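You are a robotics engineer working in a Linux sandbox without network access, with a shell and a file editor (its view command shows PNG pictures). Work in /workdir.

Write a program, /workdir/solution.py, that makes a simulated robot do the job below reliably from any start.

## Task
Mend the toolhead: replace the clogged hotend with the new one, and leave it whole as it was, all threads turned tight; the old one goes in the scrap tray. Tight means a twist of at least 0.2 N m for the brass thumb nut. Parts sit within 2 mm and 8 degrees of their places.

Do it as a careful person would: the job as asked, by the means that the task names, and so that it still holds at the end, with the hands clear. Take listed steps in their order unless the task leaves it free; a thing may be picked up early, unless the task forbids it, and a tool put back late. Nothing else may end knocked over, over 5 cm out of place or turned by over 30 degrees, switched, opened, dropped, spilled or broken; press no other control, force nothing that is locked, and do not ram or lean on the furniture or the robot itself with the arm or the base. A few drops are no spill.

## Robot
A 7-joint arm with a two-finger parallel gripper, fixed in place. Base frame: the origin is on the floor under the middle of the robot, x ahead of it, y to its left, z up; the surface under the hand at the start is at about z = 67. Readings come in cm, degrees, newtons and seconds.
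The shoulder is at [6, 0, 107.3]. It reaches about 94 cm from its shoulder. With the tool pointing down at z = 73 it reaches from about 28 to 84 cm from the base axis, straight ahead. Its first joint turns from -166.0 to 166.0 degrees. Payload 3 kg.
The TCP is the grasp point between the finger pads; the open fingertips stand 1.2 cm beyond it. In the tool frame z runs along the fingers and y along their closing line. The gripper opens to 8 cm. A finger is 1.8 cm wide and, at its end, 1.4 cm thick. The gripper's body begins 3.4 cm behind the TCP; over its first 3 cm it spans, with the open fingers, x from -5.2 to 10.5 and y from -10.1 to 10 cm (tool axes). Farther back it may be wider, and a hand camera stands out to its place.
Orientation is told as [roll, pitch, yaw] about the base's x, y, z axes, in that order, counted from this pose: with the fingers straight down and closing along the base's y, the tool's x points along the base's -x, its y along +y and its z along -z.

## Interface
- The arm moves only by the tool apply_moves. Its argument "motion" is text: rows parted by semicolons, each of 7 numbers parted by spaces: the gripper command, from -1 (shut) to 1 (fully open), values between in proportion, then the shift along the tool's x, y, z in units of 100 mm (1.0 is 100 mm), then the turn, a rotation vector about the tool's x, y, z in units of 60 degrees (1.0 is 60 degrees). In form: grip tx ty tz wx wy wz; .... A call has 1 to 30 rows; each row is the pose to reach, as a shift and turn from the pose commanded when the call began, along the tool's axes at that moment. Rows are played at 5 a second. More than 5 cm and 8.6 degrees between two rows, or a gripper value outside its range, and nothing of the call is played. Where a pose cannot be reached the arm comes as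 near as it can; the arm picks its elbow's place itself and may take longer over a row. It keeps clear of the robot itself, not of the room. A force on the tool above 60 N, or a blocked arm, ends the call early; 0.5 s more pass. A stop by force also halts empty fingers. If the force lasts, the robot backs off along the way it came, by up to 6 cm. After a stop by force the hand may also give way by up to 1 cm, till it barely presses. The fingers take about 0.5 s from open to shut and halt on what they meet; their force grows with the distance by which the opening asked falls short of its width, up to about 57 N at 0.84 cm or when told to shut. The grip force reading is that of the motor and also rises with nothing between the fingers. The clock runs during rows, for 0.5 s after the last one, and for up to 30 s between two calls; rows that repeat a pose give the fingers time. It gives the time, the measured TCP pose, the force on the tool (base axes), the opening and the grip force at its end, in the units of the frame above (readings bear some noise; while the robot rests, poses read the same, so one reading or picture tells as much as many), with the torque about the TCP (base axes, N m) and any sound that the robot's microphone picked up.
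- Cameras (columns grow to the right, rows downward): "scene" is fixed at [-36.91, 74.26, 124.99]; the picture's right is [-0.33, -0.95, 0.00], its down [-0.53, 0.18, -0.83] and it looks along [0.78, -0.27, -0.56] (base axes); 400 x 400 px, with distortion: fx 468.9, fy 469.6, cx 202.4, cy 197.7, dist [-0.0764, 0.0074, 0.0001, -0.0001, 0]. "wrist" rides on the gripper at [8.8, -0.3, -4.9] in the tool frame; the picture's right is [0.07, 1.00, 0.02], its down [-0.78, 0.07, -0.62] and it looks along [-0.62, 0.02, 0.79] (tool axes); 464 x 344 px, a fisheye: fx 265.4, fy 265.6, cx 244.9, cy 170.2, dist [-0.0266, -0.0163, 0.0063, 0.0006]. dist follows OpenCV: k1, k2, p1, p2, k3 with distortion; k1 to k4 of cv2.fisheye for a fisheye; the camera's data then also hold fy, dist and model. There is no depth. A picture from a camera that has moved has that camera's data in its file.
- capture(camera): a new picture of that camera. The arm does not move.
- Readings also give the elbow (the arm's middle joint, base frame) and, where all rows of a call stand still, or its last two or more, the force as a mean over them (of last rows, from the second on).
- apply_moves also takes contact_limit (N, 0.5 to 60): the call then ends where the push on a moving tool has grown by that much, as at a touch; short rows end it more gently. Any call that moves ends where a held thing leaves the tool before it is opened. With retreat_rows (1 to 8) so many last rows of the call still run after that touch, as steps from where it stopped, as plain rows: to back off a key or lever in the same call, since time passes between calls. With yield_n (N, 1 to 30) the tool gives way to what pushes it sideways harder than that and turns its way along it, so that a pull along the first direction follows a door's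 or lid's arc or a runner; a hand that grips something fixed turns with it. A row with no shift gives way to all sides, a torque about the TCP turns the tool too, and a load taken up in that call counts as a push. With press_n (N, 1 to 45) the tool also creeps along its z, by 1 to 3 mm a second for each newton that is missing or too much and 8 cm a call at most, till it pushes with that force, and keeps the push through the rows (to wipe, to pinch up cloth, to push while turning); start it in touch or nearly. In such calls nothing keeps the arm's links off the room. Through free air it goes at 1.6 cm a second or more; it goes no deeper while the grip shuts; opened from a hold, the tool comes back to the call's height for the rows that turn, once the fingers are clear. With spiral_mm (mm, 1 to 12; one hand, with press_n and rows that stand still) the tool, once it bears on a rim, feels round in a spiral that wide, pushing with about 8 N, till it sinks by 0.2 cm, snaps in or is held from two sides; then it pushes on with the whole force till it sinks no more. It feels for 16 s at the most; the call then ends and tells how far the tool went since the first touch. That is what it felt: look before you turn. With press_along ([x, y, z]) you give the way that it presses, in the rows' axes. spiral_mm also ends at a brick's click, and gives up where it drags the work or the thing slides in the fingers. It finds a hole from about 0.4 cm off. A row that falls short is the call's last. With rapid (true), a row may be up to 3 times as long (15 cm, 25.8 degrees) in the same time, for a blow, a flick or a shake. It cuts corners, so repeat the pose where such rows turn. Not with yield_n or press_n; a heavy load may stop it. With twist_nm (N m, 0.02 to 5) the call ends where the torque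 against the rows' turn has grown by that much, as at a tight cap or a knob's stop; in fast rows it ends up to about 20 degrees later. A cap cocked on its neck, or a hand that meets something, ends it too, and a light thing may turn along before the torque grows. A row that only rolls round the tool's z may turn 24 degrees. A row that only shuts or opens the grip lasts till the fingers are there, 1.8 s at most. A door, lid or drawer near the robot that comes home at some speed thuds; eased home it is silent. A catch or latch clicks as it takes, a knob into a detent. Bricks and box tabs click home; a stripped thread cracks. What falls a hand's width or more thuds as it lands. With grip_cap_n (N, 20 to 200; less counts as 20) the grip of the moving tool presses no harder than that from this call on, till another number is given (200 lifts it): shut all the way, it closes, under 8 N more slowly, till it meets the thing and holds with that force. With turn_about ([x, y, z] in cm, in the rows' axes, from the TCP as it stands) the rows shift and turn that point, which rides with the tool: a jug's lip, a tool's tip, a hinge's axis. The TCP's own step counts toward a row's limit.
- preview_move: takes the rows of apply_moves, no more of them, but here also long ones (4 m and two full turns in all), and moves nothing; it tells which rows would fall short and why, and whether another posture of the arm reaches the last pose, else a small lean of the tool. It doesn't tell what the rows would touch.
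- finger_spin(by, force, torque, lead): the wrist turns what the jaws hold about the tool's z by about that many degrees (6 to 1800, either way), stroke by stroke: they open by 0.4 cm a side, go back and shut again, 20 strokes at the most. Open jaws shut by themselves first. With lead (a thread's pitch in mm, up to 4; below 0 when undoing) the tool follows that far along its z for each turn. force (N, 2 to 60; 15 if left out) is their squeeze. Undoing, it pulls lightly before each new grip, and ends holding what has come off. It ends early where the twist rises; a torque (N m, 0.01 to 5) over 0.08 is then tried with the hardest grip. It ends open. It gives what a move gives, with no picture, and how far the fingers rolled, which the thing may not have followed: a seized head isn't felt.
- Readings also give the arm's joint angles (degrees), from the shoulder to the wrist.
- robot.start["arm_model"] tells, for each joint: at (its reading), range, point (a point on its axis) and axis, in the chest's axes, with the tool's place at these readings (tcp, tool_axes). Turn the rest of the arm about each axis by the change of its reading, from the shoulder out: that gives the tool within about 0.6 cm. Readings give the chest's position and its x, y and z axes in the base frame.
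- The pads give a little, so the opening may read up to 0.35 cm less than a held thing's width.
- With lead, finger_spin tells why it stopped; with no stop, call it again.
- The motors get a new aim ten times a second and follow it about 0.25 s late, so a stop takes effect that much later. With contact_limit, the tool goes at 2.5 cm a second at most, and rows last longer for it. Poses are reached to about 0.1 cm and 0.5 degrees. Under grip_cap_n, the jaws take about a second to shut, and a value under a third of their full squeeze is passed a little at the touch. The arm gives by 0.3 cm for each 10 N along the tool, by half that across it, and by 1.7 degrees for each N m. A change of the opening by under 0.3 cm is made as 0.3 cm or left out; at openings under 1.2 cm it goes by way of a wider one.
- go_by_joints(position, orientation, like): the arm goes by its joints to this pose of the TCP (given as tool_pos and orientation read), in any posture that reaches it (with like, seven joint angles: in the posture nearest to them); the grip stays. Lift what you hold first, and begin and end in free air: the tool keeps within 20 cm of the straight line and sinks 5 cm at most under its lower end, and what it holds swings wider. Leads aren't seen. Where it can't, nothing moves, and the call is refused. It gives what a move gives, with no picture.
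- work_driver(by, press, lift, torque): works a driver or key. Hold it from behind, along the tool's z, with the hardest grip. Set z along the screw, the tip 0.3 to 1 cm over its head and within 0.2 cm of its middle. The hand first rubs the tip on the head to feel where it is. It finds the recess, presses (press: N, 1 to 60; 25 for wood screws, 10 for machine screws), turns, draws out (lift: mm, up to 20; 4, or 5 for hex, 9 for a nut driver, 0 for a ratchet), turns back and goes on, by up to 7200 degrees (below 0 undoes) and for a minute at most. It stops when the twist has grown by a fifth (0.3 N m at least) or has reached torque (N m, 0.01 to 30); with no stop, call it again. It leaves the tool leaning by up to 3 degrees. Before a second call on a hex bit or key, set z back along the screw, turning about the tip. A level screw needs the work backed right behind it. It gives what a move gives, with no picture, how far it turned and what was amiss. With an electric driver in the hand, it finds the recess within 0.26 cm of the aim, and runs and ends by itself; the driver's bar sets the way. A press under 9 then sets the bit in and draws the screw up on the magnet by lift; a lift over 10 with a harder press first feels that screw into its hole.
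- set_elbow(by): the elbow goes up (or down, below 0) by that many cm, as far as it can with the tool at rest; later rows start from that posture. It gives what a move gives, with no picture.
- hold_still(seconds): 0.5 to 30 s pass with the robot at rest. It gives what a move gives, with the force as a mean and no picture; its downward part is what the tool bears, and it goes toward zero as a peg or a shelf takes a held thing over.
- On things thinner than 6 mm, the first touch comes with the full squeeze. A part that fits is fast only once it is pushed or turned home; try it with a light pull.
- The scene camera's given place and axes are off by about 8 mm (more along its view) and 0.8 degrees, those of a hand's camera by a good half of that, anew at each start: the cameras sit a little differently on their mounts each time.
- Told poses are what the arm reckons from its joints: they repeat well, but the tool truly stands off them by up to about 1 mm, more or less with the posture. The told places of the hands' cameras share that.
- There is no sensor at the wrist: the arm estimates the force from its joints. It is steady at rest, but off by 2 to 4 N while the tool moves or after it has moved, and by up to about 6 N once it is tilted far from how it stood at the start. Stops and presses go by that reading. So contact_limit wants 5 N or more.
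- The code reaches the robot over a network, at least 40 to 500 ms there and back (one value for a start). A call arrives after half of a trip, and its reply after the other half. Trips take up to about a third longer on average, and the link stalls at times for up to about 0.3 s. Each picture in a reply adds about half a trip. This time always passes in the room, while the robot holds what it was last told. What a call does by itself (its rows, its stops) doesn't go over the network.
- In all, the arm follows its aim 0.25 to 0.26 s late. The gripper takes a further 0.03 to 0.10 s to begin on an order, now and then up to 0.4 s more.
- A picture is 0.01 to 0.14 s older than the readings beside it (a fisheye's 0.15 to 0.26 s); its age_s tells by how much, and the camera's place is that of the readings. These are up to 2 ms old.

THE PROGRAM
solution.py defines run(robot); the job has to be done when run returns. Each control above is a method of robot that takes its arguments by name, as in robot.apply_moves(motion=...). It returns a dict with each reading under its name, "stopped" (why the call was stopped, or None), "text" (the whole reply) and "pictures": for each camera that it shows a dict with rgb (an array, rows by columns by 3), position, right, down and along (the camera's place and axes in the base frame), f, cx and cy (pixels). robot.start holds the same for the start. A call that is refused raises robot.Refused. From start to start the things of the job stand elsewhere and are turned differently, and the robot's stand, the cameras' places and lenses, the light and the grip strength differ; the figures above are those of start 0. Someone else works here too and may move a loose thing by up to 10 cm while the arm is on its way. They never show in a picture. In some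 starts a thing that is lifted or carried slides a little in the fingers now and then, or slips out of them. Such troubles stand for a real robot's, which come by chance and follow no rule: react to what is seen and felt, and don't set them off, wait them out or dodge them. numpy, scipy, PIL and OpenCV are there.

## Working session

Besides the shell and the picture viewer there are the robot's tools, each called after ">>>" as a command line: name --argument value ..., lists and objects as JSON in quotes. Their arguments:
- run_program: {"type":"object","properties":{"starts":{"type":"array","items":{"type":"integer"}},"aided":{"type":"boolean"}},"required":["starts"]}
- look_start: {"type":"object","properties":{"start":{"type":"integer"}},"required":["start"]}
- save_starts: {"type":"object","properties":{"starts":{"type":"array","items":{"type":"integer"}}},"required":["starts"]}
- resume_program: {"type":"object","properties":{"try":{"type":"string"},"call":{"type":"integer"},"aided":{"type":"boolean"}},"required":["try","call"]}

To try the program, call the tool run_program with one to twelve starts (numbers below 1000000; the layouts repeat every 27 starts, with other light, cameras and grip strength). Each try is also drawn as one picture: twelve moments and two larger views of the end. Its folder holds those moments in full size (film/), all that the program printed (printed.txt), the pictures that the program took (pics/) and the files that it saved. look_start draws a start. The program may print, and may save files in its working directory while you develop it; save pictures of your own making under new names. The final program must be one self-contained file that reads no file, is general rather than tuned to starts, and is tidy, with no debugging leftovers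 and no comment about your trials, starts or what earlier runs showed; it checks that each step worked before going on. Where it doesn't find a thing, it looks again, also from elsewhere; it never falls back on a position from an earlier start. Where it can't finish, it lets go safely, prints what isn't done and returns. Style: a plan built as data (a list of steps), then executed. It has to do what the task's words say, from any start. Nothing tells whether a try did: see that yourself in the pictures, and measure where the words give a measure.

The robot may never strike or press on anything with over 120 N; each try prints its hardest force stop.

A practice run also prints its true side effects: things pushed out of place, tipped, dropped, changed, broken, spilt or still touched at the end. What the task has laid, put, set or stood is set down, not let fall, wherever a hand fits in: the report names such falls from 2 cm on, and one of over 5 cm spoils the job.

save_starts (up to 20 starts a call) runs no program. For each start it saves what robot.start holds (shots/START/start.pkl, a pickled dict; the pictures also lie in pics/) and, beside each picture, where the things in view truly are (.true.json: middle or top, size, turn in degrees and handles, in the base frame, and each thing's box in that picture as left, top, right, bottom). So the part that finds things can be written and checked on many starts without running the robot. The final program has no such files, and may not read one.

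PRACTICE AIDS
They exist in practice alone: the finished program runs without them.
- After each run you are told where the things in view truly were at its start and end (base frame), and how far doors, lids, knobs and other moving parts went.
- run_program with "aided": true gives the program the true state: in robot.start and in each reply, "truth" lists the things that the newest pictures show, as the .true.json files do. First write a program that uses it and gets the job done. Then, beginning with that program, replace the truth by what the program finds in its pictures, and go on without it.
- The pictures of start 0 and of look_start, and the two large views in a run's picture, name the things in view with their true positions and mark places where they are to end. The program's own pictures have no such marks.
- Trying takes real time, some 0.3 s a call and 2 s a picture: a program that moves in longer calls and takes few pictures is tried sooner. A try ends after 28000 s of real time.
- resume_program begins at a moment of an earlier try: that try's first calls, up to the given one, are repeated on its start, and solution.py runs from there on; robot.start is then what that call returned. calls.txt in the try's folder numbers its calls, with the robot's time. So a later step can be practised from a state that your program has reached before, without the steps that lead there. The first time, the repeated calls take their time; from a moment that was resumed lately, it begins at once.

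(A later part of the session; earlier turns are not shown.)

```bash
cd /workdir; grep -v -E '^ *[0-9.]+     \.|shot' runs/027_start0/log.txt | cut -c1-230
```

```text
   0.0 ===== find the toolhead
   9.9 size 0.90
   9.9 ===== measure the toolhead
  32.8 calibrate 0.00 [ 0.35 -0.14  0.06  0.22  0.   -0.12  0.28  0.13  0.04 -0.2  -0.35  0.12  0.01] 0.81
  32.8   est shroud [-0. -0.  4.] true [-0.07  0.01  4.04] err [ 0.07 -0.01 -0.04] dyaw 0.12 tilt 0.00 [70.3, 71.7]
  42.7 calibrate 0.08 [-0.   -0.   -0.    0.   -0.01 -0.    0.06  0.05  0.06 -0.01  0.    0.12  0.02] 0.82
  42.7   est shroud [0.   0.   3.97] true [-0.07  0.02  3.92] err [ 0.07 -0.02  0.05] dyaw 0.12 tilt 0.00 [70.3, 71.7]
  42.7 ===== look over the bench
  57.5 tray (10.506147384643555, 9.248298645019531) [ 0.27  0.04 -0.13 -0.06 -0.04 -0.  ] 0.81
  57.5 refine new hotend 1 [-0.3  -0.18 -0.16 -1.54 -0.55  1.07] 0.69 1.28
  57.5 refine new hotend 1 [-0.1  -0.62 -0.19 -0.12 -0.57 14.63] 0.62 1.24
  57.5   est new hotend [  6.82 -15.47   0.78] true [  6.65 -15.5    0.92] err [ 0.18  0.03 -0.14] dyaw 0.08 tilt 1.64 [67.0, 69.0]
  57.5   est scrap tray [-0.48 15.78  1.3 ] true [-0.61 15.67  1.32] err [ 0.13  0.11 -0.02] dyaw -0.59 tilt 0.00 [67.0, 69.8]
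  57.5 ===== unscrew the right nut
  80.3 lag 0.32 [2.9, 1.4, -8.1] [(70.7, -51.0), (70.9, -97.0)]
  87.8 lag 0.41 [4.6, 6.3, -11.5] [(70.7, -51.0), (70.9, 142.0)]
  95.4 lag 0.43 [-0.2, 3.7, -11.1] [(70.7, -51.0), (71.0, 22.0)]
 102.8 lag 0.40 [0.5, 4.3, -9.4] [(70.7, -51.0), (71.1, -99.0)]
 110.4 lag 0.34 [1.9, 2.8, -7.6] [(70.7, -51.0), (71.1, 141.0)]
 117.8 lag 0.35 [3.6, 6.4, -9.8] [(70.7, -51.0), (71.2, 20.0)]
 125.2 lag 0.36 [2.2, 5.8, -7.7] [(70.7, -51.0), (71.2, -101.0)]
 132.8 lag 0.43 [1.1, 1.3, -10.2] [(70.7, -51.0), (71.3, 138.0)]
 140.3 lag -0.01 [0.6, 0.6, -2.8] [(70.7, -51.0), (71.7, 17.0)]
 141.5 ===== set the right nut aside
 142.6 in_hand right nut [ 0.04  0.02 -0.02 -0.04  0.88  0.01] 0.84 2.63 2.74
 142.6 in_hand right nut [ 0.04  0.02 -0.02 -0.14 -2.64 -0.18] 0.43 2.63 2.74
 142.6   est right nut [ 0.05 -4.36  6.3 ] true [-0.1  -4.47  6.22] err [0.15 0.1  0.08] dyaw 122.30 tilt 0.88 [72.4, 74.1]
 152.9 set_down right nut -0.58 0.04 0.05
 155.1 ===== unscrew the left nut
 175.9 lag 0.40 [-0.4, 2.1, -7.9] [(70.8, -111.0), (67.0, -173.0)]
 183.5 lag 0.42 [0.9, 3.3, -9.8] [(70.9, 129.0), (67.0, -173.0)]
 191.1 lag 0.43 [-1.2, -2.6, -10.9] [(70.9, 10.0), (67.0, -173.0)]
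 199.4 lag 0.42 [-0.7, 2.8, -9.1] [(71.0, -110.0), (67.0, -173.0)]
 207.0 lag 0.41 [1.7, 4.2, -8.2] [(71.0, 130.0), (67.0, -173.0)]
 214.4 lag 0.44 [0.4, 4.2, -10.5] [(71.1, 10.0), (67.0, -173.0)]
 221.9 lag 0.43 [0.4, 3.6, -9.5] [(71.1, -111.0), (67.0, -173.0)]
 229.5 lag 0.43 [1.0, 3.8, -8.5] [(71.2, 129.0), (67.0, -173.0)]
 237.1 lag 0.45 [2.5, 3.9, -11.3] [(71.3, 10.0), (67.0, -173.0)]
 244.5 lag 0.02 [1.4, 0.2, -1.7] [(71.7, -110.0), (67.0, -173.0)]
 245.7 ===== set the left nut aside
 246.8 in_hand left nut [ 0.08 -0.02 -0.01  0.2   0.76 -0.01] 0.85 2.63 2.73
 246.8 in_hand left nut [ 0.07  0.   -0.01  0.03 -2.99 -0.02] 0.55 2.63 2.73
 246.8   est left nut [0.08 4.4  6.28] true [-0.09  4.42  6.22] err [ 0.17 -0.02  0.06] dyaw -103.60 tilt 0.79 [72.4, 74.1]
 257.1 set_down left nut -0.66 -0.20 0.34
 259.1 ===== take off the shroud
 262.4 refine shroud 1 [ -0.14  -0.01  -0.29 -13.05  11.43   1.81] 0.20 0.72
 262.4 refine shroud 1 [-0.15 -0.26 -0.12 -2.4  -2.92  7.08] 0.24 1.38
 262.4 refine shroud 1 [-0.07 -0.04 -0.11 -4.72 -1.83  4.17] 0.18 1.15
 262.4 refine shroud 1 [-0.03 -0.01 -0.05 -8.   -0.26  2.82] 0.25 0.72
 262.4 refine shroud 1 [-0.06 -0.05 -0.02 -0.03  0.18  0.09] 0.95 2.28
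 262.4   est shroud [-0.07  0.    3.94] true [-0.13 -0.06  3.92] err [0.06 0.06 0.02] dyaw 0.21 tilt 0.19 [70.3, 71.7]
 262.4 grip shroud -23.42 -0.45 [array([[-1.  ,  0.  ,  0.  ,  0.  ],       [ 0.  ,  1.  ,  0.  ,  0.  ],       [ 0.  ,  0.  , -1.  ,  1.83],       [ 0.  ,  0.  ,  0.  ,  1.  ]]), np.float64(3.373377102706568), np.float64(4.573377
 265.4 refine shroud 1 [-0.03 -0.05  0.07 -0.1   0.11 -0.2 ] 0.85 1.90
 265.4   est shroud [-0.12 -0.02  4.01] true [-0.13 -0.06  3.92] err [0.01 0.04 0.09] dyaw 0.01 tilt 0.33 [70.3, 71.7]
 265.4 grip shroud -23.42 -0.51 [array([[-1.  ,  0.  ,  0.  ,  0.  ],       [ 0.  ,  1.  ,  0.  ,  0.  ],       [ 0.  ,  0.  , -1.  ,  1.83],       [ 0.  ,  0.  ,  0.  ,  1.  ]]), np.float64(3.373377102706568), np.float64(4.573377
 273.0 in_hand shroud [-0.01 -0.06  0.04 -0.06 -0.37 -0.04] 0.85 2.09 2.17
 273.0 in_hand shroud [ 0.47 -0.06 -0.2  -0.03 -0.4   0.  ] 0.85 2.09 2.17
 273.0   est shroud [-0.1  -0.05  5.54] true [-0.13 -0.06  5.42] err [0.02 0.01 0.12] dyaw 0.05 tilt 0.11 [71.8, 73.3]
 279.4 set_down shroud 0.28 0.32 0.03
 281.4 ===== put the clogged hotend in the scrap tray
 284.9 refine scrap tray 1 [ 0.03  0.1   0.11  1.84 -1.35 -3.73] 0.85 2.86
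 284.9 refine scrap tray 1 [ 0.03  0.1   0.11  1.76 -1.37  6.25] 0.85 2.87
 284.9 refine scrap tray 1 [ -0.41  -0.14  -0.62  -0.45 -10.83   6.7 ] 0.70 2.84
 284.9 refine scrap tray 1 [ -0.41  -0.15  -0.62  -1.39 -10.82  -3.25] 0.71 2.84
 284.9 refine scrap tray 1 [-0.08 -0.15  0.11  1.54 -1.39 -0.19] 0.85 2.87
 284.9   est scrap tray [-0.66 15.68  1.41] true [-0.61 15.67  1.32] err [-0.05  0.01  0.09] dyaw -0.80 tilt 2.07 [67.0, 69.8]
 288.4 refine clogged hotend 1 [ 0.1   0.06  0.06  6.03 18.76  0.72] 0.44 2.32
 288.4 refine clogged hotend 1 [-0.11  0.01 -0.04 -1.07 23.67  0.98] 0.37 2.42
 288.4 refine clogged hotend 1 [-0.15 -0.41 -0.24 -0.81  0.33 -8.59] 0.58 1.91
 288.4 refine clogged hotend 1 [-0.4  -0.21 -0.24  0.11 -4.13  3.05] 0.19 1.57
 288.4 refine clogged hotend 1 [ 0.02  0.01  0.07 -0.07  1.58  0.12] 0.54 2.03
 288.4   est clogged hotend [ 0.02 -0.01  2.24] true [-0.13 -0.06  2.12] err [0.15 0.06 0.12] dyaw 0.24 tilt 1.58 [68.3, 70.2]
 288.4 grip clogged hotend -23.43 -0.28 [array([[-1.  ,  0.  ,  0.  ,  0.  ],       [ 0.  ,  1.  ,  0.  ,  0.  ],       [ 0.  ,  0.  , -1.  ,  0.62],       [ 0.  ,  0.  ,  0.  ,  1.  ]]), np.float64(1.8392082607841662), np.float64
 291.6 refine clogged hotend 1 [-0.06 -0.02 -0.09  0.9   4.59  0.18] 0.56 2.40
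 291.6   est clogged hotend [-0.03  0.01  2.15] true [-0.13 -0.06  2.12] err [0.1  0.07 0.03] dyaw 0.45 tilt 6.23 [68.3, 70.2]
 291.6 grip clogged hotend -23.43 -0.09 [array([[-1.  ,  0.  ,  0.  ,  0.  ],       [ 0.  ,  1.  ,  0.  ,  0.  ],       [ 0.  ,  0.  , -1.  ,  0.62],       [ 0.  ,  0.  ,  0.  ,  1.  ]]), np.float64(1.8392082607841662), np.float64
 301.9 refine scrap tray 1 [ 0.17  0.19  0.09 -0.76  3.54  0.5 ] 0.72 2.73
 303.2 in_hand clogged hotend [-0.   -0.01  0.03  0.01  1.15 -0.17] 0.74 2.40 2.68
 303.2 in_hand clogged hotend [ 0.03  0.    0.02 -0.05  0.94 -0.05] 0.18 2.40 2.68
 303.2   est clogged hotend [-0.64 15.68  5.67] true [-0.67 15.59  5.62] err [0.03 0.09 0.05] dyaw 1.05 tilt 7.56 [71.5, 73.9]
 310.1 set_down clogged hotend -1.22 -0.12 0.12
 314.8 refine clogged hotend 1 [ 0.18  0.06  0.33 -0.71  4.74 -4.88] 0.59 2.20
 314.8 refine clogged hotend 1 [ 0.36  0.22 -0.02  0.71  4.64 -5.23] 0.62 2.15
 314.8 refine clogged hotend 1 [ 0.13  0.13  0.41 -0.96  2.24  9.91] 0.63 2.19
 314.8 refine clogged hotend 1 [-0.13 -0.09 -0.06 -4.   -1.21 -4.78] 0.18 1.23
 314.8 refine clogged hotend 1 [ 0.04 -0.   -0.02  0.15  1.28 -0.54] 0.58 2.12
 314.8   est clogged hotend [-0.45 15.73  1.44] true [-0.47 15.69  1.32] err [0.02 0.04 0.13] dyaw -0.12 tilt 1.51 [67.4, 69.4]
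 314.8 ===== fit the new hotend
 319.3 refine new hotend 1 [-0.29 -0.28 -0.17  0.87  1.95  0.52] 0.44 0.95
 319.3 refine new hotend 1 [-0.15 -0.58 -0.2  -0.03  2.36 11.15] 0.36 0.87
 319.3 refine new hotend 1 [-0.08 -0.07  0.04  0.74  1.   -0.45] 0.45 0.92
 319.3   est new hotend [  6.72 -15.47   0.82] true [  6.65 -15.5    0.92] err [ 0.07  0.03 -0.09] dyaw -0.39 tilt 0.93 [67.0, 69.0]
 319.3 grip new hotend -20.82 -0.05 [array([[-1.  ,  0.  ,  0.  ,  0.  ],       [ 0.  ,  1.  ,  0.  ,  0.  ],       [ 0.  ,  0.  , -1.  ,  0.62],       [ 0.  ,  0.  ,  0.  ,  1.  ]]), np.float64(1.8392082607841662), np.float64(3.0
 326.8 refine new hotend 1 [-0.04 -0.05  0.14  0.84  2.54  0.2 ] 0.55 2.03
 326.8   est new hotend [  6.66 -15.48   0.96] true [  6.65 -15.5    0.92] err [0.01 0.02 0.04] dyaw -0.21 tilt 2.99 [67.0, 69.0]
 326.8 grip new hotend -20.82 -0.18 [array([[-1.  ,  0.  ,  0.  ,  0.  ],       [ 0.  ,  1.  ,  0.  ,  0.  ],       [ 0.  ,  0.  , -1.  ,  0.62],       [ 0.  ,  0.  ,  0.  ,  1.  ]]), np.float64(1.8392082607841662), np.float64(3.0
 334.7 in_hand new hotend [ 0.06  0.04 -0.02 -0.2   0.27  0.12] 0.66 2.21 2.40
 334.7 in_hand new hotend [ 0.08 -0.   -0.02  0.08 -2.96  0.09] 0.41 2.21 2.40
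 334.7   est new hotend [  6.72 -15.53   2.54] true [  6.65 -15.5    2.52] err [ 0.07 -0.04  0.02] dyaw -0.32 tilt 3.27 [68.6, 70.5]
 342.4 in_hand new hotend [ 0.06 -0.    0.03  0.06  0.59  0.01] 0.68 2.09 2.35
 342.4 in_hand new hotend [ 0.11 -0.02 -0.03  0.27 -3.26 -0.56] 0.47 2.09 2.35
 342.4   est new hotend [ 0.01 -0.06  4.19] true [ 0.01 -0.05  4.12] err [-0.   -0.01  0.08] dyaw 0.17 tilt 0.25 [70.1, 72.4]
 342.4 head_in [-0.02  0.01 -0.04  0.01  0.02 -0.02] 0.64
 349.6 insert new hotend (0, 0) [ 0.04 -0.    0.68]
 349.6   est new hotend [0.01 0.   2.8 ] true [ 0.01 -0.05  2.92] err [ 0.    0.05 -0.11] dyaw 0.16 tilt 0.34 [68.6, 71.4]
 352.7 in_hand new hotend [ 0.08  0.    0.13 -0.19  1.59  0.24] 0.36 2.12 2.30
 352.7 in_hand new hotend [ 0.12 -0.    0.05 -0.1   0.43  0.13] 0.47 2.12 2.30
 352.7   est new hotend [ 0.11 -0.02  3.97] true [ 0.01 -0.05  4.32] err [ 0.1   0.02 -0.35] dyaw 0.04 tilt 0.60 [70.0, 72.8]
 352.7 head_in [-0.02  0.01 -0.05  0.01  0.01 -0.01] 0.64
 360.9 insert new hotend (0, 0) [0.03 0.01 0.01]
 360.9   est new hotend [0.02 0.02 2.13] true [-0.13 -0.06  2.52] err [ 0.15  0.08 -0.39] dyaw 0.04 tilt 0.13 [68.2, 71.0]
 365.2 refine new hotend 1 [ 0.01 -0.03  0.06 -0.54  0.72 -0.44] 0.67 1.74
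 365.2 head_in [-0.01  0.   -0.04  0.01  0.02  0.02] 0.85
 365.2 sits new hotend True [ 0.01 -0.02  0.06] 0.82
 365.2   est new hotend [ 0.   -0.01  2.19] true [-0.13 -0.06  2.12] err [0.13 0.05 0.07] dyaw -0.41 tilt 0.83 [68.3, 70.2]
 365.2 ===== put the shroud back
 368.2 refine shroud 1 [-0.13 -0.07 -0.29 -9.28 -0.25  5.24] 0.05 1.14
 368.2 refine shroud 1 [ -0.11   0.21  -0.36 -13.49  -3.25   2.99] 0.06 0.90
 368.2 refine shroud 1 [ -0.13   0.07  -0.34 -13.52  -3.22   2.92] 0.04 1.03
 368.2 refine shroud 1 [ -0.16  -0.07  -0.35 -17.13  -0.48   6.48] 0.09 0.62
 368.2 refine shroud 1 [ 0.02  0.01 -0.    0.13  0.24 -0.04] 0.96 2.50
 368.2   est shroud [-10.99   0.     0.71] true [-11.08  -0.05   0.62] err [0.09 0.05 0.09] dyaw 0.41 tilt 0.17 [67.0, 68.4]
 368.2 grip shroud -23.31 -0.51 [array([[-1.  ,  0.  ,  0.  ,  0.  ],       [ 0.  ,  1.  ,  0.  ,  0.  ],       [ 0.  ,  0.  , -1.  ,  1.83],       [ 0.  ,  0.  ,  0.  ,  1.  ]]), np.float64(3.373377102706568), np.float64(4.573377
 371.2 refine shroud 1 [-0.01  0.   -0.01 -0.07 -0.07 -0.07] 0.87 2.09
 371.2   est shroud [-10.99   0.01   0.69] true [-11.08  -0.05   0.62] err [0.09 0.06 0.07] dyaw 0.34 tilt 0.09 [67.0, 68.4]
 371.2 grip shroud -23.31 -0.50 [array([[-1.  ,  0.  ,  0.  ,  0.  ],       [ 0.  ,  1.  ,  0.  ,  0.  ],       [ 0.  ,  0.  , -1.  ,  1.83],       [ 0.  ,  0.  ,  0.  ,  1.  ]]), np.float64(3.373377102706568), np.float64(4.573377
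 378.6 in_hand shroud [ 0.04 -0.01  0.02 -0.16 -0.51 -0.21] 0.70 1.92 2.03
 378.6 in_hand shroud [ 0.07  0.01 -0.03 -0.49 -3.15 -0.34] 0.30 1.92 2.03
 378.6   est shroud [-11.07   0.02   2.24] true [-11.08  -0.05   2.22] err [0.01 0.07 0.02] dyaw -0.45 tilt 0.58 [68.6, 70.0]
 382.9 in_hand shroud [ 0.   -0.01  0.01 -0.02  0.21 -0.1 ] 0.82 2.30 2.36
 382.9 in_hand shroud [ 0.24 -0.01 -0.24 -0.02  0.18 -0.1 ] 0.83 2.30 2.36
 382.9   est shroud [-0.08  0.    5.75] true [-0.13 -0.06  5.72] err [0.05 0.06 0.03] dyaw 0.15 tilt 0.20 [72.0, 73.5]
 382.9 head_in [-0.    0.01 -0.06 -0.   -0.01  0.01] 0.63
 389.3 insert shroud (0, 0) [0.06 0.02 0.07]
 389.3   est shroud [0.05 0.03 3.98] true [ 0.01 -0.05  3.92] err [0.04 0.08 0.06] dyaw 0.15 tilt 0.20 [70.3, 71.7]
 393.6 refine shroud 1 [-0.01  0.03 -0.03  0.2  -0.03  0.07] 0.94 2.18
 393.6 head_in [ 0.    0.01 -0.05 -0.02 -0.    0.03] 0.81
 393.6 sits shroud True [0.06 0.05 0.03] 0.25
 393.6   est shroud [0.06 0.05 3.95] true [0.07 0.03 3.92] err [-0.01  0.02  0.03] dyaw 0.22 tilt 0.24 [70.3, 71.7]
 393.6 ===== start the right nut
 396.7 refine right nut 1 [-0.09 -0.07  0.03  0.32 -0.18 -0.01] 0.78 2.31
 396.7 refine right nut 1 [-0.11 -0.07  0.05  0.44 -0.07 -0.01] 0.75 2.29
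 396.7 refine right nut 1 [-0.11 -0.08  0.07  0.35 -0.47 -0.02] 0.79 2.29
 396.7 refine right nut 1 [-0.1  -0.08  0.04  0.06 -0.34 -0.01] 0.78 2.29
 396.7 refine right nut 1 [ 0.03  0.03  0.01 -0.03 -0.09 -0.  ] 0.79 2.29
 396.7   est right nut [-8.91 -9.09  0.89] true [-8.93 -9.14  0.82] err [0.02 0.05 0.08] dyaw 122.30 tilt 0.24 [67.0, 68.7]
 396.7 grip right nut -23.88 -0.70 [array([[-0.87, -0.5 ,  0.  ,  0.  ],       [-0.5 ,  0.87,  0.  ,  0.  ],       [ 0.  ,  0.  , -1.  ,  1.98],       [ 0.  ,  0.  ,  0.  ,  1.  ]]), np.float64(2.0635019511236985), np.float64(3.26
 400.4 refine right nut 1 [ 0.01 -0.08 -0.   -0.25  0.86 -0.  ] 0.76 1.38
 400.4   est right nut [-8.95 -9.16  0.89] true [-8.93 -9.14  0.82] err [-0.01 -0.02  0.07] dyaw 122.30 tilt 0.66 [67.0, 68.7]
 400.4 grip right nut -23.88 -0.68 [array([[-0.87, -0.5 ,  0.  ,  0.  ],       [-0.5 ,  0.87,  0.  ,  0.  ],       [ 0.  ,  0.  , -1.  ,  1.98],       [ 0.  ,  0.  ,  0.  ,  1.  ]]), np.float64(2.0635019511236985), np.float64(3.26
 407.8 in_hand right nut [ 0.03 -0.03  0.05  0.08 -0.2   0.01] 0.87 2.45 2.75
 407.8 in_hand right nut [ 0.09 -0.02 -0.06 -0.19  0.43  0.07] 0.80 2.45 2.75
 407.8   est right nut [-8.96 -9.24  2.42] true [-8.93 -9.14  2.32] err [-0.03 -0.1   0.1 ] dyaw 152.30 tilt 0.45 [68.6, 70.3]
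 413.7 in_hand right nut [-0.05  0.01 -0.02 -0.04  0.54  0.  ] 0.75 0.86 1.34
 413.7 in_hand right nut [-0.05  0.03 -0.08 -0.26  4.15 -0.27] 0.40 0.86 1.34
 413.7   est right nut [-0.06 -4.39  5.93] true [-0.26 -4.34  5.82] err [ 0.2  -0.05  0.11] dyaw 152.10 tilt 0.44 [72.1, 73.8]
 413.7 head_in [ 0.08 -0.09  0.03  0.03 -0.   -0.04] 0.54
 418.4 insert right nut (0, 0) [0.01 0.02 0.07]
 418.4   est right nut [ 0.09 -4.42  5.19] true [-0.04 -4.39  5.02] err [ 0.13 -0.03  0.17] dyaw 152.20 tilt 0.14 [71.3, 73.0]
 426.8 lag 0.40 [-3.4, 1.9, -7.1] [(67.0, 54.0), (71.3, 107.0)]
 427.6 ===== tighten the right nut
 433.8 head_in [ 0.01 -0.01 -0.02  0.   -0.   -0.01] 0.58
 433.8 gap right nut 0.58 0.89 [(67.0, 54.0), (71.3, 107.0)]
 440.6 stroke [-0.19, 0.16, -0.06] [(67.0, 54.0), (71.2, -132.0)]
 446.4 stroke [0.16, 0.31, -0.02] [(67.0, 54.0), (71.2, -12.0)]
 452.8 stroke [0.09, -0.04, -0.07] [(67.0, 54.0), (71.1, 109.0)]
 459.3 stroke [0.04, 0.22, -0.12] [(67.0, 54.0), (71.0, -130.0)]
 465.3 stroke [-0.01, -0.06, -0.06] [(67.0, 54.0), (71.0, -9.0)]
 471.6 stroke [0.06, 0.12, -0.07] [(67.0, 54.0), (70.9, 113.0)]
 477.4 stroke [0.02, 0.06, -0.04] [(67.0, 54.0), (70.9, -126.0)]
 483.2 stroke [0.18, -0.14, 0.04] [(67.0, 54.0), (70.8, -3.0)]
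 489.0 stroke [0.16, 0.11, 0.02] [(67.0, 54.0), (70.8, 121.0)]
 495.4 stroke [0.18, 0.19, -0.15] [(67.0, 54.0), (70.7, -7.0)]
 501.9 head_in [ 0.01 -0.01 -0.03 -0.01 -0.01 -0.  ] 0.59
 501.9 gap right nut 0.03 0.88 [(67.0, 54.0), (70.7, -7.0)]
 508.3 stroke [0.03, 0.02, 0.04] [(67.0, 54.0), (70.7, -7.0)]
 515.7 stroke [0.02, 0.15, 0.16] [(67.0, 54.0), (70.7, -8.0)]
 534.5 tight 0.00 [0.29 0.32 0.35 0.55] [(67.0, 54.0), (70.7, -14.0)]
 536.6 after [(67.0, 54.0), (70.7, -14.0)]
 536.6 PRINT right nut tightened to about 0.40 N m
 536.6 ===== start the left nut
 541.8 refine left nut 1 [-0.07 -0.1   0.05 -0.6  -0.18 -0.02] 0.76 1.87
 541.8 refine left nut 1 [-0.06 -0.1   0.04 -0.73  0.01 -0.01] 0.77 1.87
 541.8 refine left nut 1 [-0.07 -0.09  0.04 -0.62  0.14 -0.01] 0.75 1.87
 541.8 refine left nut 1 [-0.07 -0.1   0.05 -0.57  0.2  -0.01] 0.77 1.87
 541.8 refine left nut 1 [-0.02 -0.05 -0.13 -0.23 -0.22  0.  ] 0.79 1.87
 541.8   est left nut [-9.03  9.02  1.05] true [-8.94  8.91  0.82] err [-0.09  0.11  0.23] dyaw -104.70 tilt 0.37 [67.0, 68.7]
 541.8 grip left nut -23.78 -0.83 [array([[-0.87, -0.5 ,  0.  ,  0.  ],       [-0.5 ,  0.87,  0.  ,  0.  ],       [ 0.  ,  0.  , -1.  ,  1.98],       [ 0.  ,  0.  ,  0.  ,  1.  ]]), np.float64(2.0635019511236985), np.float64(3.263
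 546.1 refine left nut 1 [ 0.07 -0.05 -0.12  0.08  1.11 -0.  ] 0.83 2.48
 546.1   est left nut [-8.99  8.94  0.92] true [-8.94  8.91  0.82] err [-0.05  0.03  0.1 ] dyaw -104.70 tilt 0.99 [67.0, 68.7]
 546.1 grip left nut -23.78 -0.63 [array([[-0.87, -0.5 ,  0.  ,  0.  ],       [-0.5 ,  0.87,  0.  ,  0.  ],       [ 0.  ,  0.  , -1.  ,  1.98],       [ 0.  ,  0.  ,  0.  ,  1.  ]]), np.float64(2.0635019511236985), np.float64(3.263
 553.7 in_hand left nut [ 0.06 -0.07  0.05  0.37 -0.67  0.02] 0.85 2.31 2.69
 553.7 in_hand left nut [ 0.08  0.01  0.03 -0.08  1.37 -0.06] 0.17 2.31 2.69
 553.7   est left nut [-9.04  8.86  2.44] true [-8.94  8.91  2.32] err [-0.1  -0.05  0.13] dyaw -74.80 tilt 0.31 [68.6, 70.2]
 559.6 in_hand left nut [-0.02  0.03 -0.01 -0.12 -0.2   0.01] 0.69 1.38 1.78
 559.6 in_hand left nut [ 0.09  0.02  0.02 -0.55 -1.94 -0.13] 0.30 1.38 1.78
 559.6   est left nut [-0.03  4.3   5.86] true [-0.16  4.34  5.72] err [ 0.12 -0.05  0.14] dyaw -74.71 tilt 0.37 [72.0, 73.7]
 559.6 head_in [ 0.02 -0.03  0.02 -0.03  0.02 -0.05] 0.63
 563.3 insert left nut (0, 0) [-0.04  0.    0.23]
 563.3   est left nut [-0.02  4.33  5.34] true [-0.08  4.28  5.12] err [0.06 0.05 0.22] dyaw -75.71 tilt 0.37 [71.3, 73.2]
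 566.1 in_hand left nut [ 0.18 -0.    0.13  0.25 -4.02  0.01] 0.56 0.68 1.34
 566.1 in_hand left nut [-0.13 -0.01 -0.06  0.34  1.36 -0.03] 0.33 0.68 1.34
 566.1   est left nut [0.1  4.21 5.77] true [-0.    4.22  5.72] err [ 0.1  -0.01  0.05] dyaw -76.31 tilt 3.65 [71.8, 73.7]
 566.1 head_in [ 0.02 -0.01  0.04 -0.02  0.   -0.02] 0.67
 571.2 insert left nut (0, 0) [-0.   -0.03  0.06]
 571.2   est left nut [0.03 4.31 5.19] true [-0.08  4.28  5.02] err [0.11 0.03 0.17] dyaw -75.84 tilt 0.17 [71.3, 73.0]
 579.6 lag 0.40 [-0.8, 4.5, -9.4] [(71.3, -17.0), (70.7, -14.0)]
 580.4 ===== tighten the left nut
 586.0 head_in [-0.03  0.02 -0.   -0.04  0.03 -0.01] 0.61
 586.0 gap left nut 0.60 0.86 [(71.3, -17.0), (70.7, -14.0)]
 593.6 stroke [0.07, -0.08, -0.14] [(71.2, 103.0), (70.7, -14.0)]
 600.2 stroke [-0.03, 0.04, 0.06] [(71.2, -137.0), (70.7, -14.0)]
 606.8 stroke [0.0, 0.1, -0.08] [(71.1, -17.0), (70.7, -14.0)]
 612.7 stroke [0.22, 0.16, 0.02] [(71.0, 103.0), (70.7, -14.0)]
 619.3 stroke [0.14, 0.03, -0.15] [(71.0, -137.0), (70.7, -14.0)]
 624.9 stroke [0.14, 0.15, 0.07] [(70.9, -17.0), (70.7, -14.0)]
 630.7 stroke [0.0, 0.14, -0.08] [(70.9, 103.0), (70.7, -14.0)]
 636.5 stroke [0.0, 0.12, 0.06] [(70.8, -137.0), (70.7, -14.0)]
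 642.3 stroke [0.06, -0.09, 0.09] [(70.8, -17.0), (70.7, -14.0)]
 648.1 stroke [-0.07, 0.44, -0.12] [(70.7, -153.0), (70.7, -14.0)]
 653.5 head_in [-0.03  0.03 -0.02 -0.02  0.02 -0.02] 0.62
 653.5 gap left nut 0.04 0.84 [(70.7, -153.0), (70.7, -14.0)]
 659.7 stroke [0.31, 0.06, 0.02] [(70.7, -153.0), (70.7, -14.0)]
 666.3 stroke [0.05, 0.02, -0.08] [(70.7, -153.0), (70.7, -14.0)]
 694.6 tight 0.04 [ 0.24  0.38  0.05  0.16  0.11  0.15  0.25 -0.11 -0.17 -0.2   0.05  0.07  0.47  0.36  0.23  0.38] [(70.7, -161.0), (70.7, -14.0)]
 696.8 after [(70.7, -161.0), (70.7, -14.0)]
 696.8 PRINT left nut tightened to about 0.33 N m
 696.8 ===== check the finished toolhead
 701.5 refine shroud 1 [ 0.01  0.09 -0.01  0.4  -0.82  0.08] 0.95 1.70
 701.5 refine right nut 1 [-0.02 -0.02 -0.04 -0.07  0.28  0.  ] 0.98 2.50
 701.5 refine left nut 1 [-0.02 -0.01  0.04  0.31 -0.9  -0.  ] 0.92 1.72
 701.5 PRINT The toolhead is mended.
 701.5 cpu 21.40
```

```bash
cd /workdir; grep -E '=====|PRINT|gap|tight|stroke|insert|REFUS' runs/027_start17/log.txt | cut -c1-230; head -20 runs/027_start17/log.txt | cut -c1-200
```

```text
   0.0 ===== find the toolhead
   0.9 REFUSED go_by_joints it found no way there; nothing moved {'position': [-0.9586550480032674, 49.513403437078516, 107.5], 'orientation': [6.3611093629270335e-15, 10.000000000000002, 98.00000000000001], 'like': [98.0, 0, 0, 1
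  12.8 REFUSED go_by_joints it found no way there; nothing moved {'position': [6.000000000000003, 48.0, 147.3], 'orientation': [6.3611093629270335e-15, -44.99999999999999, 90.0], 'like': [90.0, 0, 0, 110, 0, 60, 0]}
  12.8 PRINT find the toolhead: it found no way there; nothing moved
  12.8 ===== find the toolhead
  29.4 ===== measure the toolhead
  72.6 ===== look over the bench
  92.2 ===== unscrew the right nut
 177.1 ===== set the right nut aside
 193.4 ===== unscrew the left nut
 287.3 ===== set the left nut aside
 303.9 ===== take off the shroud
 334.1 ===== put the clogged hotend in the scrap tray
 387.5 ===== fit the new hotend
 420.7 insert new hotend (0, 0) [ 0.04 -0.01  1.02]
 431.9 insert new hotend (0, 0) [-0.   -0.01  1.05]
 444.1 insert new hotend (0.06, 0) [-0.02  0.    1.03]
 457.4 insert new hotend (-0.06, 0) [ 0.02 -0.02  0.12]
 463.1 ===== put the shroud back
 496.0 insert shroud (0, 0) [0.02 0.06 0.03]
 502.2 ===== start the right nut
 535.4 insert right nut (0, 0) [ 0.03 -0.02 -0.07]
 547.4 ===== tighten the right nut
 555.3 gap right nut 0.60 0.35 [(78.2, 177.0), (83.0, 75.0)]
 562.4 stroke [-0.01, 0.09, 0.05] [(78.2, 177.0), (82.9, -163.0)]
 569.0 stroke [0.27, 0.08, -0.04] [(78.2, 177.0), (82.9, -44.0)]
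 575.3 stroke [0.08, 0.01, 0.05] [(78.2, 177.0), (82.8, 76.0)]
 581.8 stroke [-0.05, 0.16, 0.02] [(78.2, 177.0), (82.7, -164.0)]
 588.4 stroke [0.17, -0.15, 0.04] [(78.2, 177.0), (82.7, -44.0)]
 595.0 stroke [0.2, -0.26, -0.1] [(78.2, 177.0), (82.6, 76.0)]
 602.5 stroke [0.03, 0.05, 0.04] [(78.2, 177.0), (82.5, -164.0)]
 609.4 stroke [0.28, 0.06, -0.03] [(78.2, 177.0), (82.5, 38.0)]
 617.2 stroke [0.18, -0.02, 0.14] [(78.2, 177.0), (82.5, 37.0)]
 625.0 gap right nut 0.07 0.43 [(78.2, 177.0), (82.5, 37.0)]
 632.2 stroke [-0.01, -0.18, 0.2] [(78.2, 177.0), (82.5, 36.0)]
 639.8 stroke [0.1, -0.01, -0.05] [(78.2, 177.0), (82.5, 35.0)]
 689.3 tight 0.10 [ 0.29  0.18  0.2   0.12  0.09  0.07  0.06  0.04  0.18  0.27  0.26  0.17  0.14  0.16  0.2   0.07  0.04 -0.01  0.04 -0.08  0.09  0.18  0.3   0.4   0.27  0.17] [(78.2, 177.0), (82.5, 30.0)]
 692.5 PRINT tighten the right nut: the right nut is not tight yet
 692.5 ===== tighten the right nut
 703.6 gap right nut 0.06 0.49 [(78.2, 177.0), (82.5, 30.0)]
 712.2 stroke [0.19, 0.13, 0.13] [(78.2, 177.0), (82.5, 30.0)]
 720.8 stroke [0.4, -0.03, 0.04] [(78.2, 177.0), (82.5, 30.0)]
 770.1 tight 0.16 [ 0.28  0.22  0.12  0.12 -0.   -0.09 -0.05 -0.07 -0.13 -0.08 -0.    0.15  0.33  0.18  0.14  0.07  0.24  0.21  0.12  0.06 -0.11 -0.14 -0.03  0.11  0.2   0.26] [(78.2, 177.0), (82.5, 27.0)]
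 773.3 PRINT tighten the right nut: the right nut is not tight yet
 773.3 ===== tighten the right nut
 783.9 gap right nut 0.07 0.43 [(78.2, 177.0), (82.5, 27.0)]
 791.0 stroke [0.13, -0.12, 0.15] [(78.2, 177.0), (82.5, 27.0)]
 798.8 stroke [0.19, 0.07, 0.12] [(78.2, 177.0), (82.5, 27.0)]
 836.9 tight 0.04 [ 0.2   0.24  0.4   0.24  0.29  0.3   0.12  0.16  0.07 -0.04  0.06  0.17  0.35  0.36  0.34  0.35] [(78.2, 177.0), (82.5, 25.0)]
 840.0 PRINT right nut tightened to about 0.35 N m
 840.0 ===== start the left nut
 874.4 insert left nut (0, 0) [ 0.05 -0.09 -0.04]
 884.9 ===== tighten the left nut
 893.0 gap left nut 0.56 0.70 [(83.0, 82.0), (82.5, 25.0)]
 900.1 stroke [-0.1, -0.03, 0.08] [(82.9, -158.0), (82.5, 25.0)]
 906.4 stroke [0.08, -0.27, 0.09] [(82.9, -37.0), (82.5, 25.0)]
 912.3 stroke [0.2, -0.08, 0.04] [(82.8, 83.0), (82.5, 25.0)]
 918.6 stroke [0.23, 0.1, 0.17] [(82.7, -157.0), (82.5, 25.0)]
 925.2 stroke [0.02, 0.07, 0.12] [(82.7, -36.0), (82.5, 25.0)]
 931.1 stroke [0.23, 0.05, 0.22] [(82.6, 83.0), (82.5, 25.0)]
 937.2 stroke [-0.08, 0.06, 0.03] [(82.5, -157.0), (82.5, 25.0)]
 943.6 stroke [0.27, -0.03, 0.16] [(82.5, 23.0), (82.5, 25.0)]
 951.5 gap left nut 0.04 0.72 [(82.5, 23.0), (82.5, 25.0)]
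 958.7 stroke [0.25, 0.0, 0.0] [(82.5, 22.0), (82.5, 25.0)]
 966.8 stroke [0.17, -0.04, 0.19] [(82.5, 22.0), (82.5, 25.0)]
1016.2 tight 0.12 [ 0.07  0.18  0.18  0.32  0.3   0.33  0.28  0.24  0.2   0.13  0.09 -0.02 -0.07 -0.17 -0.1   0.1   0.14  0.29  0.29  0.31  0.17  0.13  0.06  0.02 -0.07 -0.1 ] [(82.5, 16.0), (82.5, 25.0)]
1019.5 PRINT tighten the left nut: the left nut is not tight yet
1019.5 ===== tighten the left nut
1030.2 gap left nut 0.05 0.69 [(82.5, 16.0), (82.5, 25.0)]
1037.9 stroke [0.33, -0.12, 0.24] [(82.5, 16.0), (82.5, 25.0)]
1044.4 stroke [-0.01, 0.13, -0.09] [(82.5, 15.0), (82.5, 25.0)]
1093.4 tight 0.10 [ 0.07  0.07  0.03  0.12  0.23  0.38  0.39  0.27  0.27  0.09 -0.01  0.09  0.05  0.04 -0.08 -0.01  0.14  0.22  0.26  0.29  0.21  0.13  0.17  0.15  0.06 -0.07] [(82.5, 13.0), (82.5, 25.0)]
1096.2 PRINT tighten the left nut: the left nut is not tight yet
1096.2 ===== tighten the left nut
1107.2 gap left nut 0.05 0.68 [(82.5, 13.0), (82.5, 25.0)]
1115.2 stroke [0.29, 0.0, 0.13] [(82.5, 13.0), (82.5, 25.0)]
1122.1 stroke [0.34, -0.11, 0.14] [(82.5, 13.0), (82.5, 25.0)]
1151.5 tight 0.09 [0.18 0.09 0.01 0.06 0.28 0.3  0.44 0.41] [(82.5, 13.0), (82.5, 25.0)]
1155.0 PRINT left nut tightened to about 0.38 N m
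1155.0 ===== check the finished toolhead
1160.6 PRINT The toolhead is mended.
   0.0 ===== find the toolhead
   0.9     . 1 apply [-19.65  36.04 107.5 ] 0.0 [0. 0.] F [0.0, 0.0, 0.1] T 0.03 w 8.00 0.10 [ 55 -42  61 135  38  73  95]  
   0.9 REFUSED go_by_joints it found no way there; nothing moved {'position': [-0.9586550480032674, 49.513403437078516, 107.5], 'orientation': [6.3611093629270335e-15, 10.000000000000002, 98.000000000
   5.5     . 2 go_by [-41.27   8.33 111.26] 170.0 [-0.1  0.2] F [-0.6, -0.8, -1.0] T 0.10 w 8.00 0.00 [157 -14  12 127   3  66  -2]  
   7.3     . 3 go_by [-41.26   8.33 147.39] 169.7 [  0.2 -45.1] F [-0.4, -1.3, 1.3] T -0.20 w 8.00 0.10 [152 -30  12 106  11  59  -7]  
   9.8     . 4 go_by [-24.61   5.4  186.22] 170.1 [ -0.2 -95. ] F [-2.0, -0.9, 3.2] T -0.21 w 8.00 0.00 [147 -23   9  58  19  51  -8]  
  12.8     . 5 go_by [  6.06  30.97 186.3 ] 89.9 [  0.1 -95.1] F [-0.6, -0.9, 1.7] T -0.38 w 8.00 0.00 [ 88 -22   1  58   2  49  -1]  
  12.8 REFUSED go_by_joints it found no way there; nothing moved {'position': [6.000000000000003, 48.0, 147.3], 'orientation': [6.3611093629270335e-15, -44.99999999999999, 90.0], 'like': [90.0, 0, 0, 
  12.8 PRINT find the toolhead: it found no way there; nothing moved
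  12.8 ===== find the toolhead
  14.3     . 6 apply [  6.01  31.01 186.29] 90.0 [  0.1 -95.1] F [-1.0, -1.2, 1.3] T -0.41 w 8.00 0.00 [ 88 -22   1  58   2  49  -1]  
  17.9     . 7 go_by [ -0.99  49.52 107.55] 98.1 [0.  9.8] F [0.4, -0.6, -0.4] T -0.01 w 8.00 0.10 [ 95  -3   3 119   0  73   0]  
  19.4     . 8 hold_ [ -0.99  49.52 107.55] 98.1 [0.  9.8] F [0.4, -0.7, -0.4] T -0.01 w 8.00 0.10 [ 95  -3   3 119   0  73   0]  
  19.4 shot 0
  23.7     . 10 apply [ 18.61  56.15 105.97] 44.2 [-0.3 10.2] F [-0.6, -0.5, -0.5] T 0.02 w 8.00 0.00 [ 87  11 -12 105   7  73  28]  
  25.2     . 11 hold_ [ 18.62  56.15 105.98] 44.2 [-0.2 10.2] F [-0.6, -0.5, -0.4] T 0.02 w 8.00 0.00 [ 87  11 -12 105   7  73  28]  
  25.2 shot 1
  27.9     . 13 apply [15.15 60.74 95.99] 44.2 [-0.3 10.2] F [1.0, -0.5, 1.1] T 0.08 w 8.00 0.00 [ 87  23  -8 103  10  63  30]  
  29.4     . 14 hold_ [15.11 60.74 95.91] 44.2 [-0.2 10.2] F [1.2, -0.4, -0.1] T 0.06 w 8.00 0.10 [ 87  23  -8 103  10  63  30]  
  29.4 shot 2
```

```bash
cd /workdir; awk '$1>666 && $1<697' runs/027_start0/log.txt | cut -c1-150; grep -B3 -A2 'has not got' runs/027_start4/log.txt | cut -c1-330 | head -14
```

```text
 666.3     . 377 apply [0.04 4.31 6.01] -42.9 [0.3 0.1] F [-0.3, 1.4, 0.0] T -0.08 w 2.06 28.50 [ 61  45  10 108 -15  28  85]  
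 666.3 stroke [0.05, 0.02, -0.08] [(70.7, -153.0), (70.7, -14.0)]
 667.3     . 378 apply [0.04 4.31 6.01] -42.9 [0.3 0.1] F [-0.6, 0.5, 0.1] T -0.07 w 2.88 0.20 [ 61  45  10 108 -15  28  85]  
 668.1     . 379 apply [0.04 4.31 6.01] -42.9 [0.3 0.1] F [-0.6, 0.4, 0.0] T -0.07 w 2.88 0.10 [ 61  45  10 108 -15  28  85]  
 673.3     . 380 apply [0.01 4.35 5.99] 125.1 [-0.3  0.1] F [-1.5, 1.1, -1.7] T -0.06 w 2.88 0.20 [ 35  55  38 104 -52  39 -61]  
 674.3     . 381 apply [-0.01  4.34  5.46] 124.9 [-0.3 -0. ] F [-0.9, 0.3, -0.8] T 0.01 w 2.88 0.00 [ 35  56  37 104 -52  39 -61]  
 675.1     . 382 apply [0.   4.33 5.49] 123.9 [-0.3  0.1] F [-1.6, -0.6, -0.4] T 0.07 w 2.88 0.00 [ 35  56  37 104 -52  39 -60]  
 675.9     . 383 apply [0.   4.33 5.49] 122.8 [-0.3 -0. ] F [-0.2, -0.8, -0.4] T 0.02 w 2.88 0.10 [ 35  55  37 104 -52  39 -59]  
 676.7     . 384 apply [0.   4.33 5.49] 121.9 [-0.3 -0. ] F [0.2, -0.1, -0.5] T 0.02 w 2.88 0.10 [ 35  55  37 104 -52  39 -58]  
 677.5     . 385 apply [0.01 4.34 5.5 ] 120.8 [-0.3  0.1] F [-0.8, -0.8, -0.5] T -0.07 w 2.88 0.00 [ 36  55  36 104 -52  39 -57]  
 678.3     . 386 apply [0.   4.35 5.5 ] 119.9 [-0.3  0.1] F [0.0, -0.4, -0.8] T 0.10 w 2.88 0.10 [ 36  55  36 104 -51  39 -56]  
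 679.1     . 387 apply [0.   4.35 5.51] 118.8 [-0.3  0.1] F [-0.1, 0.7, -1.2] T 0.09 w 2.88 0.10 [ 36  55  36 104 -51  38 -56]  
 679.9     . 388 apply [0.   4.35 5.51] 117.9 [-0.3  0.1] F [-0.7, 1.0, -0.1] T -0.02 w 2.88 0.00 [ 36  55  36 104 -51  38 -55]  
 680.7     . 389 apply [0.   4.35 5.51] 116.9 [-0.3  0.1] F [-0.7, 1.1, 0.1] T 0.08 w 2.88 0.00 [ 36  55  36 104 -51  38 -54]  
 681.7     . 390 apply [0.02 4.33 5.52] 116.9 [-0.2  0.1] F [-0.7, -0.8, 1.7] T 0.15 w 2.04 49.60 [ 36  55  36 104 -51  38 -54]  
 682.5     . 391 apply [0.02 4.33 5.52] 115.0 [-0.1  0.1] F [0.9, -0.6, 0.9] T 0.28 w 2.04 49.20 [ 36  55  36 104 -50  38 -52]  
 683.3     . 392 apply [0.01 4.34 5.52] 112.5 [-0.1  0.1] F [-0.2, 1.5, -0.3] T 0.42 w 2.04 50.40 [ 37  55  35 104 -50  38 -50]  
 684.1     . 393 apply [0.02 4.33 5.51] 110.2 [-0.1  0.1] F [0.7, 3.6, -0.8] T 0.09 w 2.04 50.80 [ 37  54  35 104 -49  38 -48]  
 684.9     . 394 apply [0.02 4.32 5.51] 107.5 [-0.1  0.1] F [-0.1, 0.4, -0.1] T 0.20 w 2.06 51.40 [ 37  54  35 104 -49  38 -45]  
 685.7     . 395 apply [0.01 4.35 5.51] 105.2 [-0.1  0.1] F [0.9, 0.9, -0.8] T 0.15 w 2.06 51.40 [ 38  54  34 104 -48  38 -43]  
 686.5     . 396 apply [0.   4.4  5.51] 102.2 [-0.1  0. ] F [-0.1, 1.7, -1.0] T 0.19 w 2.06 51.40 [ 38  54  34 104 -48  37 -40]  
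 687.3     . 397 apply [0.01 4.36 5.51] 99.9 [0. 0.] F [-1.0, 0.9, 0.4] T 0.29 w 2.06 52.00 [ 38  54  34 104 -47  37 -38]  
 688.1     . 398 apply [0.02 4.31 5.51] 97.2 [-0.1 -0. ] F [-0.3, 1.0, 0.6] T -0.07 w 2.04 50.40 [ 38  53  33 104 -47  37 -36]  
 688.9     . 399 apply [0.02 4.28 5.51] 94.6 [-0.1 -0. ] F [-0.9, 1.0, 0.9] T -0.13 w 2.04 50.10 [ 39  53  33 104 -46  37 -34]  
 689.6     . 400 apply [0.02 4.29 5.51] 92.2 [-0.1  0. ] F [-1.6, -1.7, 1.3] T -0.16 w 2.04 49.60 [ 39  53  32 104 -46  36 -32]  
 690.5     . 401 apply [0.02 4.32 5.51] 89.9 [-0.1 -0. ] F [-0.1, -0.8, 1.4] T 0.09 w 2.04 49.90 [ 40  53  32 104 -46  36 -29]  
 691.2     . 402 apply [0.02 4.32 5.51] 87.5 [-0.1  0. ] F [-1.1, 0.3, 0.7] T 0.11 w 2.04 49.00 [ 40  53  32 104 -45  36 -27]  
 692.2     . 403 apply [0.01 4.31 5.51] 85.0 [-0.1  0. ] F [0.2, -0.4, -0.3] T 0.51 w 2.04 49.30 [ 40  52  31 105 -45  36 -25]  
 693.0     . 404 apply [0.02 4.32 5.51] 82.8 [-0.1  0. ] F [0.8, 0.3, -1.7] T 0.40 w 2.04 49.10 [ 41  52  31 105 -44  36 -23]  
 693.8     . 405 apply [0.02 4.33 5.51] 80.2 [-0.1 -0. ] F [0.4, 0.6, -0.8] T 0.27 w 2.04 49.00 [ 41  52  30 105 -44  35 -21]  
 694.6     . 406 apply [0.02 4.34 5.5 ] 77.5 [-0.1 -0. ] F [0.9, -1.0, 0.3] T 0.42 w 2.04 50.00 [ 41  52  30 105 -43  35 -18]  
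 694.6 tight 0.04 [ 0.24  0.38  0.05  0.16  0.11  0.15  0.25 -0.11 -0.17 -0.2   0.05  0.07  0.47  0.36  0.23  0.38] [(70.7, -161.0), (70.7, -14.0)]
 695.5     . 407 apply [0.02 4.34 5.5 ] 76.9 [0. 0.] F [0.7, -0.4, -0.6] T -0.08 w 2.86 0.10 [ 42  52  30 105 -43  35 -18]  
 696.8     . 408 apply [-0.04  4.33  8.52] 76.9 [-0.1  0. ] F [2.3, -1.4, -1.0] T -0.12 w 2.86 0.10 [ 40  48  32 107 -41  37 -19]  
 696.8 after [(70.7, -161.0), (70.7, -14.0)]
 696.8 PRINT left nut tightened to about 0.33 N m
 696.8 ===== check the finished toolhead
 271.5     . 156 apply [ 0.06 -0.07  3.09] 0.9 [0.4 6.4] F [0.9, 0.6, 0.2] T 0.10 w 2.04 53.50 [ 55  68  32  70 -33  57  41]  
 272.9     . 157 apply [ 0.14 -0.06  4.63] 0.9 [0.3 6.4] F [1.7, 0.7, -1.2] T 0.07 w 2.04 54.00 [ 54  67  34  70 -34  58  42]  
 275.3     . 158 apply [-0.22 11.55  6.35] 0.8 [0.3 6.1] F [-0.4, 0.7, -0.6] T 0.23 w 2.04 53.70 [ 76  86  32  24 -29  78  39]  out of reach, approached as far as the arm can: row 8 (row 8: the arm is stretched; short by 2.1 cm and 0.0 degrees)
 275.3 PRINT put the clogged hotend in the scrap tray: the arm has not got where it was sent
 275.3 ===== put the clogged hotend in the scrap tray
 277.4     . 159 apply [ 1.41 13.52 13.44] 0.2 [ 0.2 -0.3] F [0.5, 2.0, -1.9] T 0.09 w 2.02 53.60 [ 78  80  28  25 -29  77  41]  
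--
 282.9 in_hand clogged hotend [ 0.21 -0.01  0.12  0.13  2.17 -0.41] 0.62 2.41 2.56
 282.9   est clogged hotend [ 0.13 13.85 14.8 ] true [ 0.08 13.84 14.75] err [0.05 0.   0.05] dyaw 0.28 tilt 2.76 [83.4, 86.2]
 285.4     . 167 apply [ 0.01 13.67  7.67] 0.7 [0.1 1.7] F [0.7, 0.7, -1.4] T 0.07 w 2.02 53.50 [ 80  83  23  27 -23  73  41]  out of reach, approached as far as the arm can: row 6 (row 6: the arm is stretched; short by 0.9 cm and 0.0 degrees)
 285.4 PRINT put the clogged hotend in the scrap tray: the arm has not got where it was sent
 285.4 ===== put the clogged hotend in the scrap tray
 286.8     . 168 apply [ 1.   13.47 11.54] 0.2 [0.3 0.8] F [2.0, 0.7, -0.7] T 0.17 w 2.02 53.00 [ 81  80  17  27 -17  75  40]  out of reach, approached as far as the arm can: row 4 (row 4: the arm is stretched; short by 2.0 cm and 1.0 degrees)
 286.8 PRINT put the clogged hotend in the scrap tray: the arm has not got where it was sent
```

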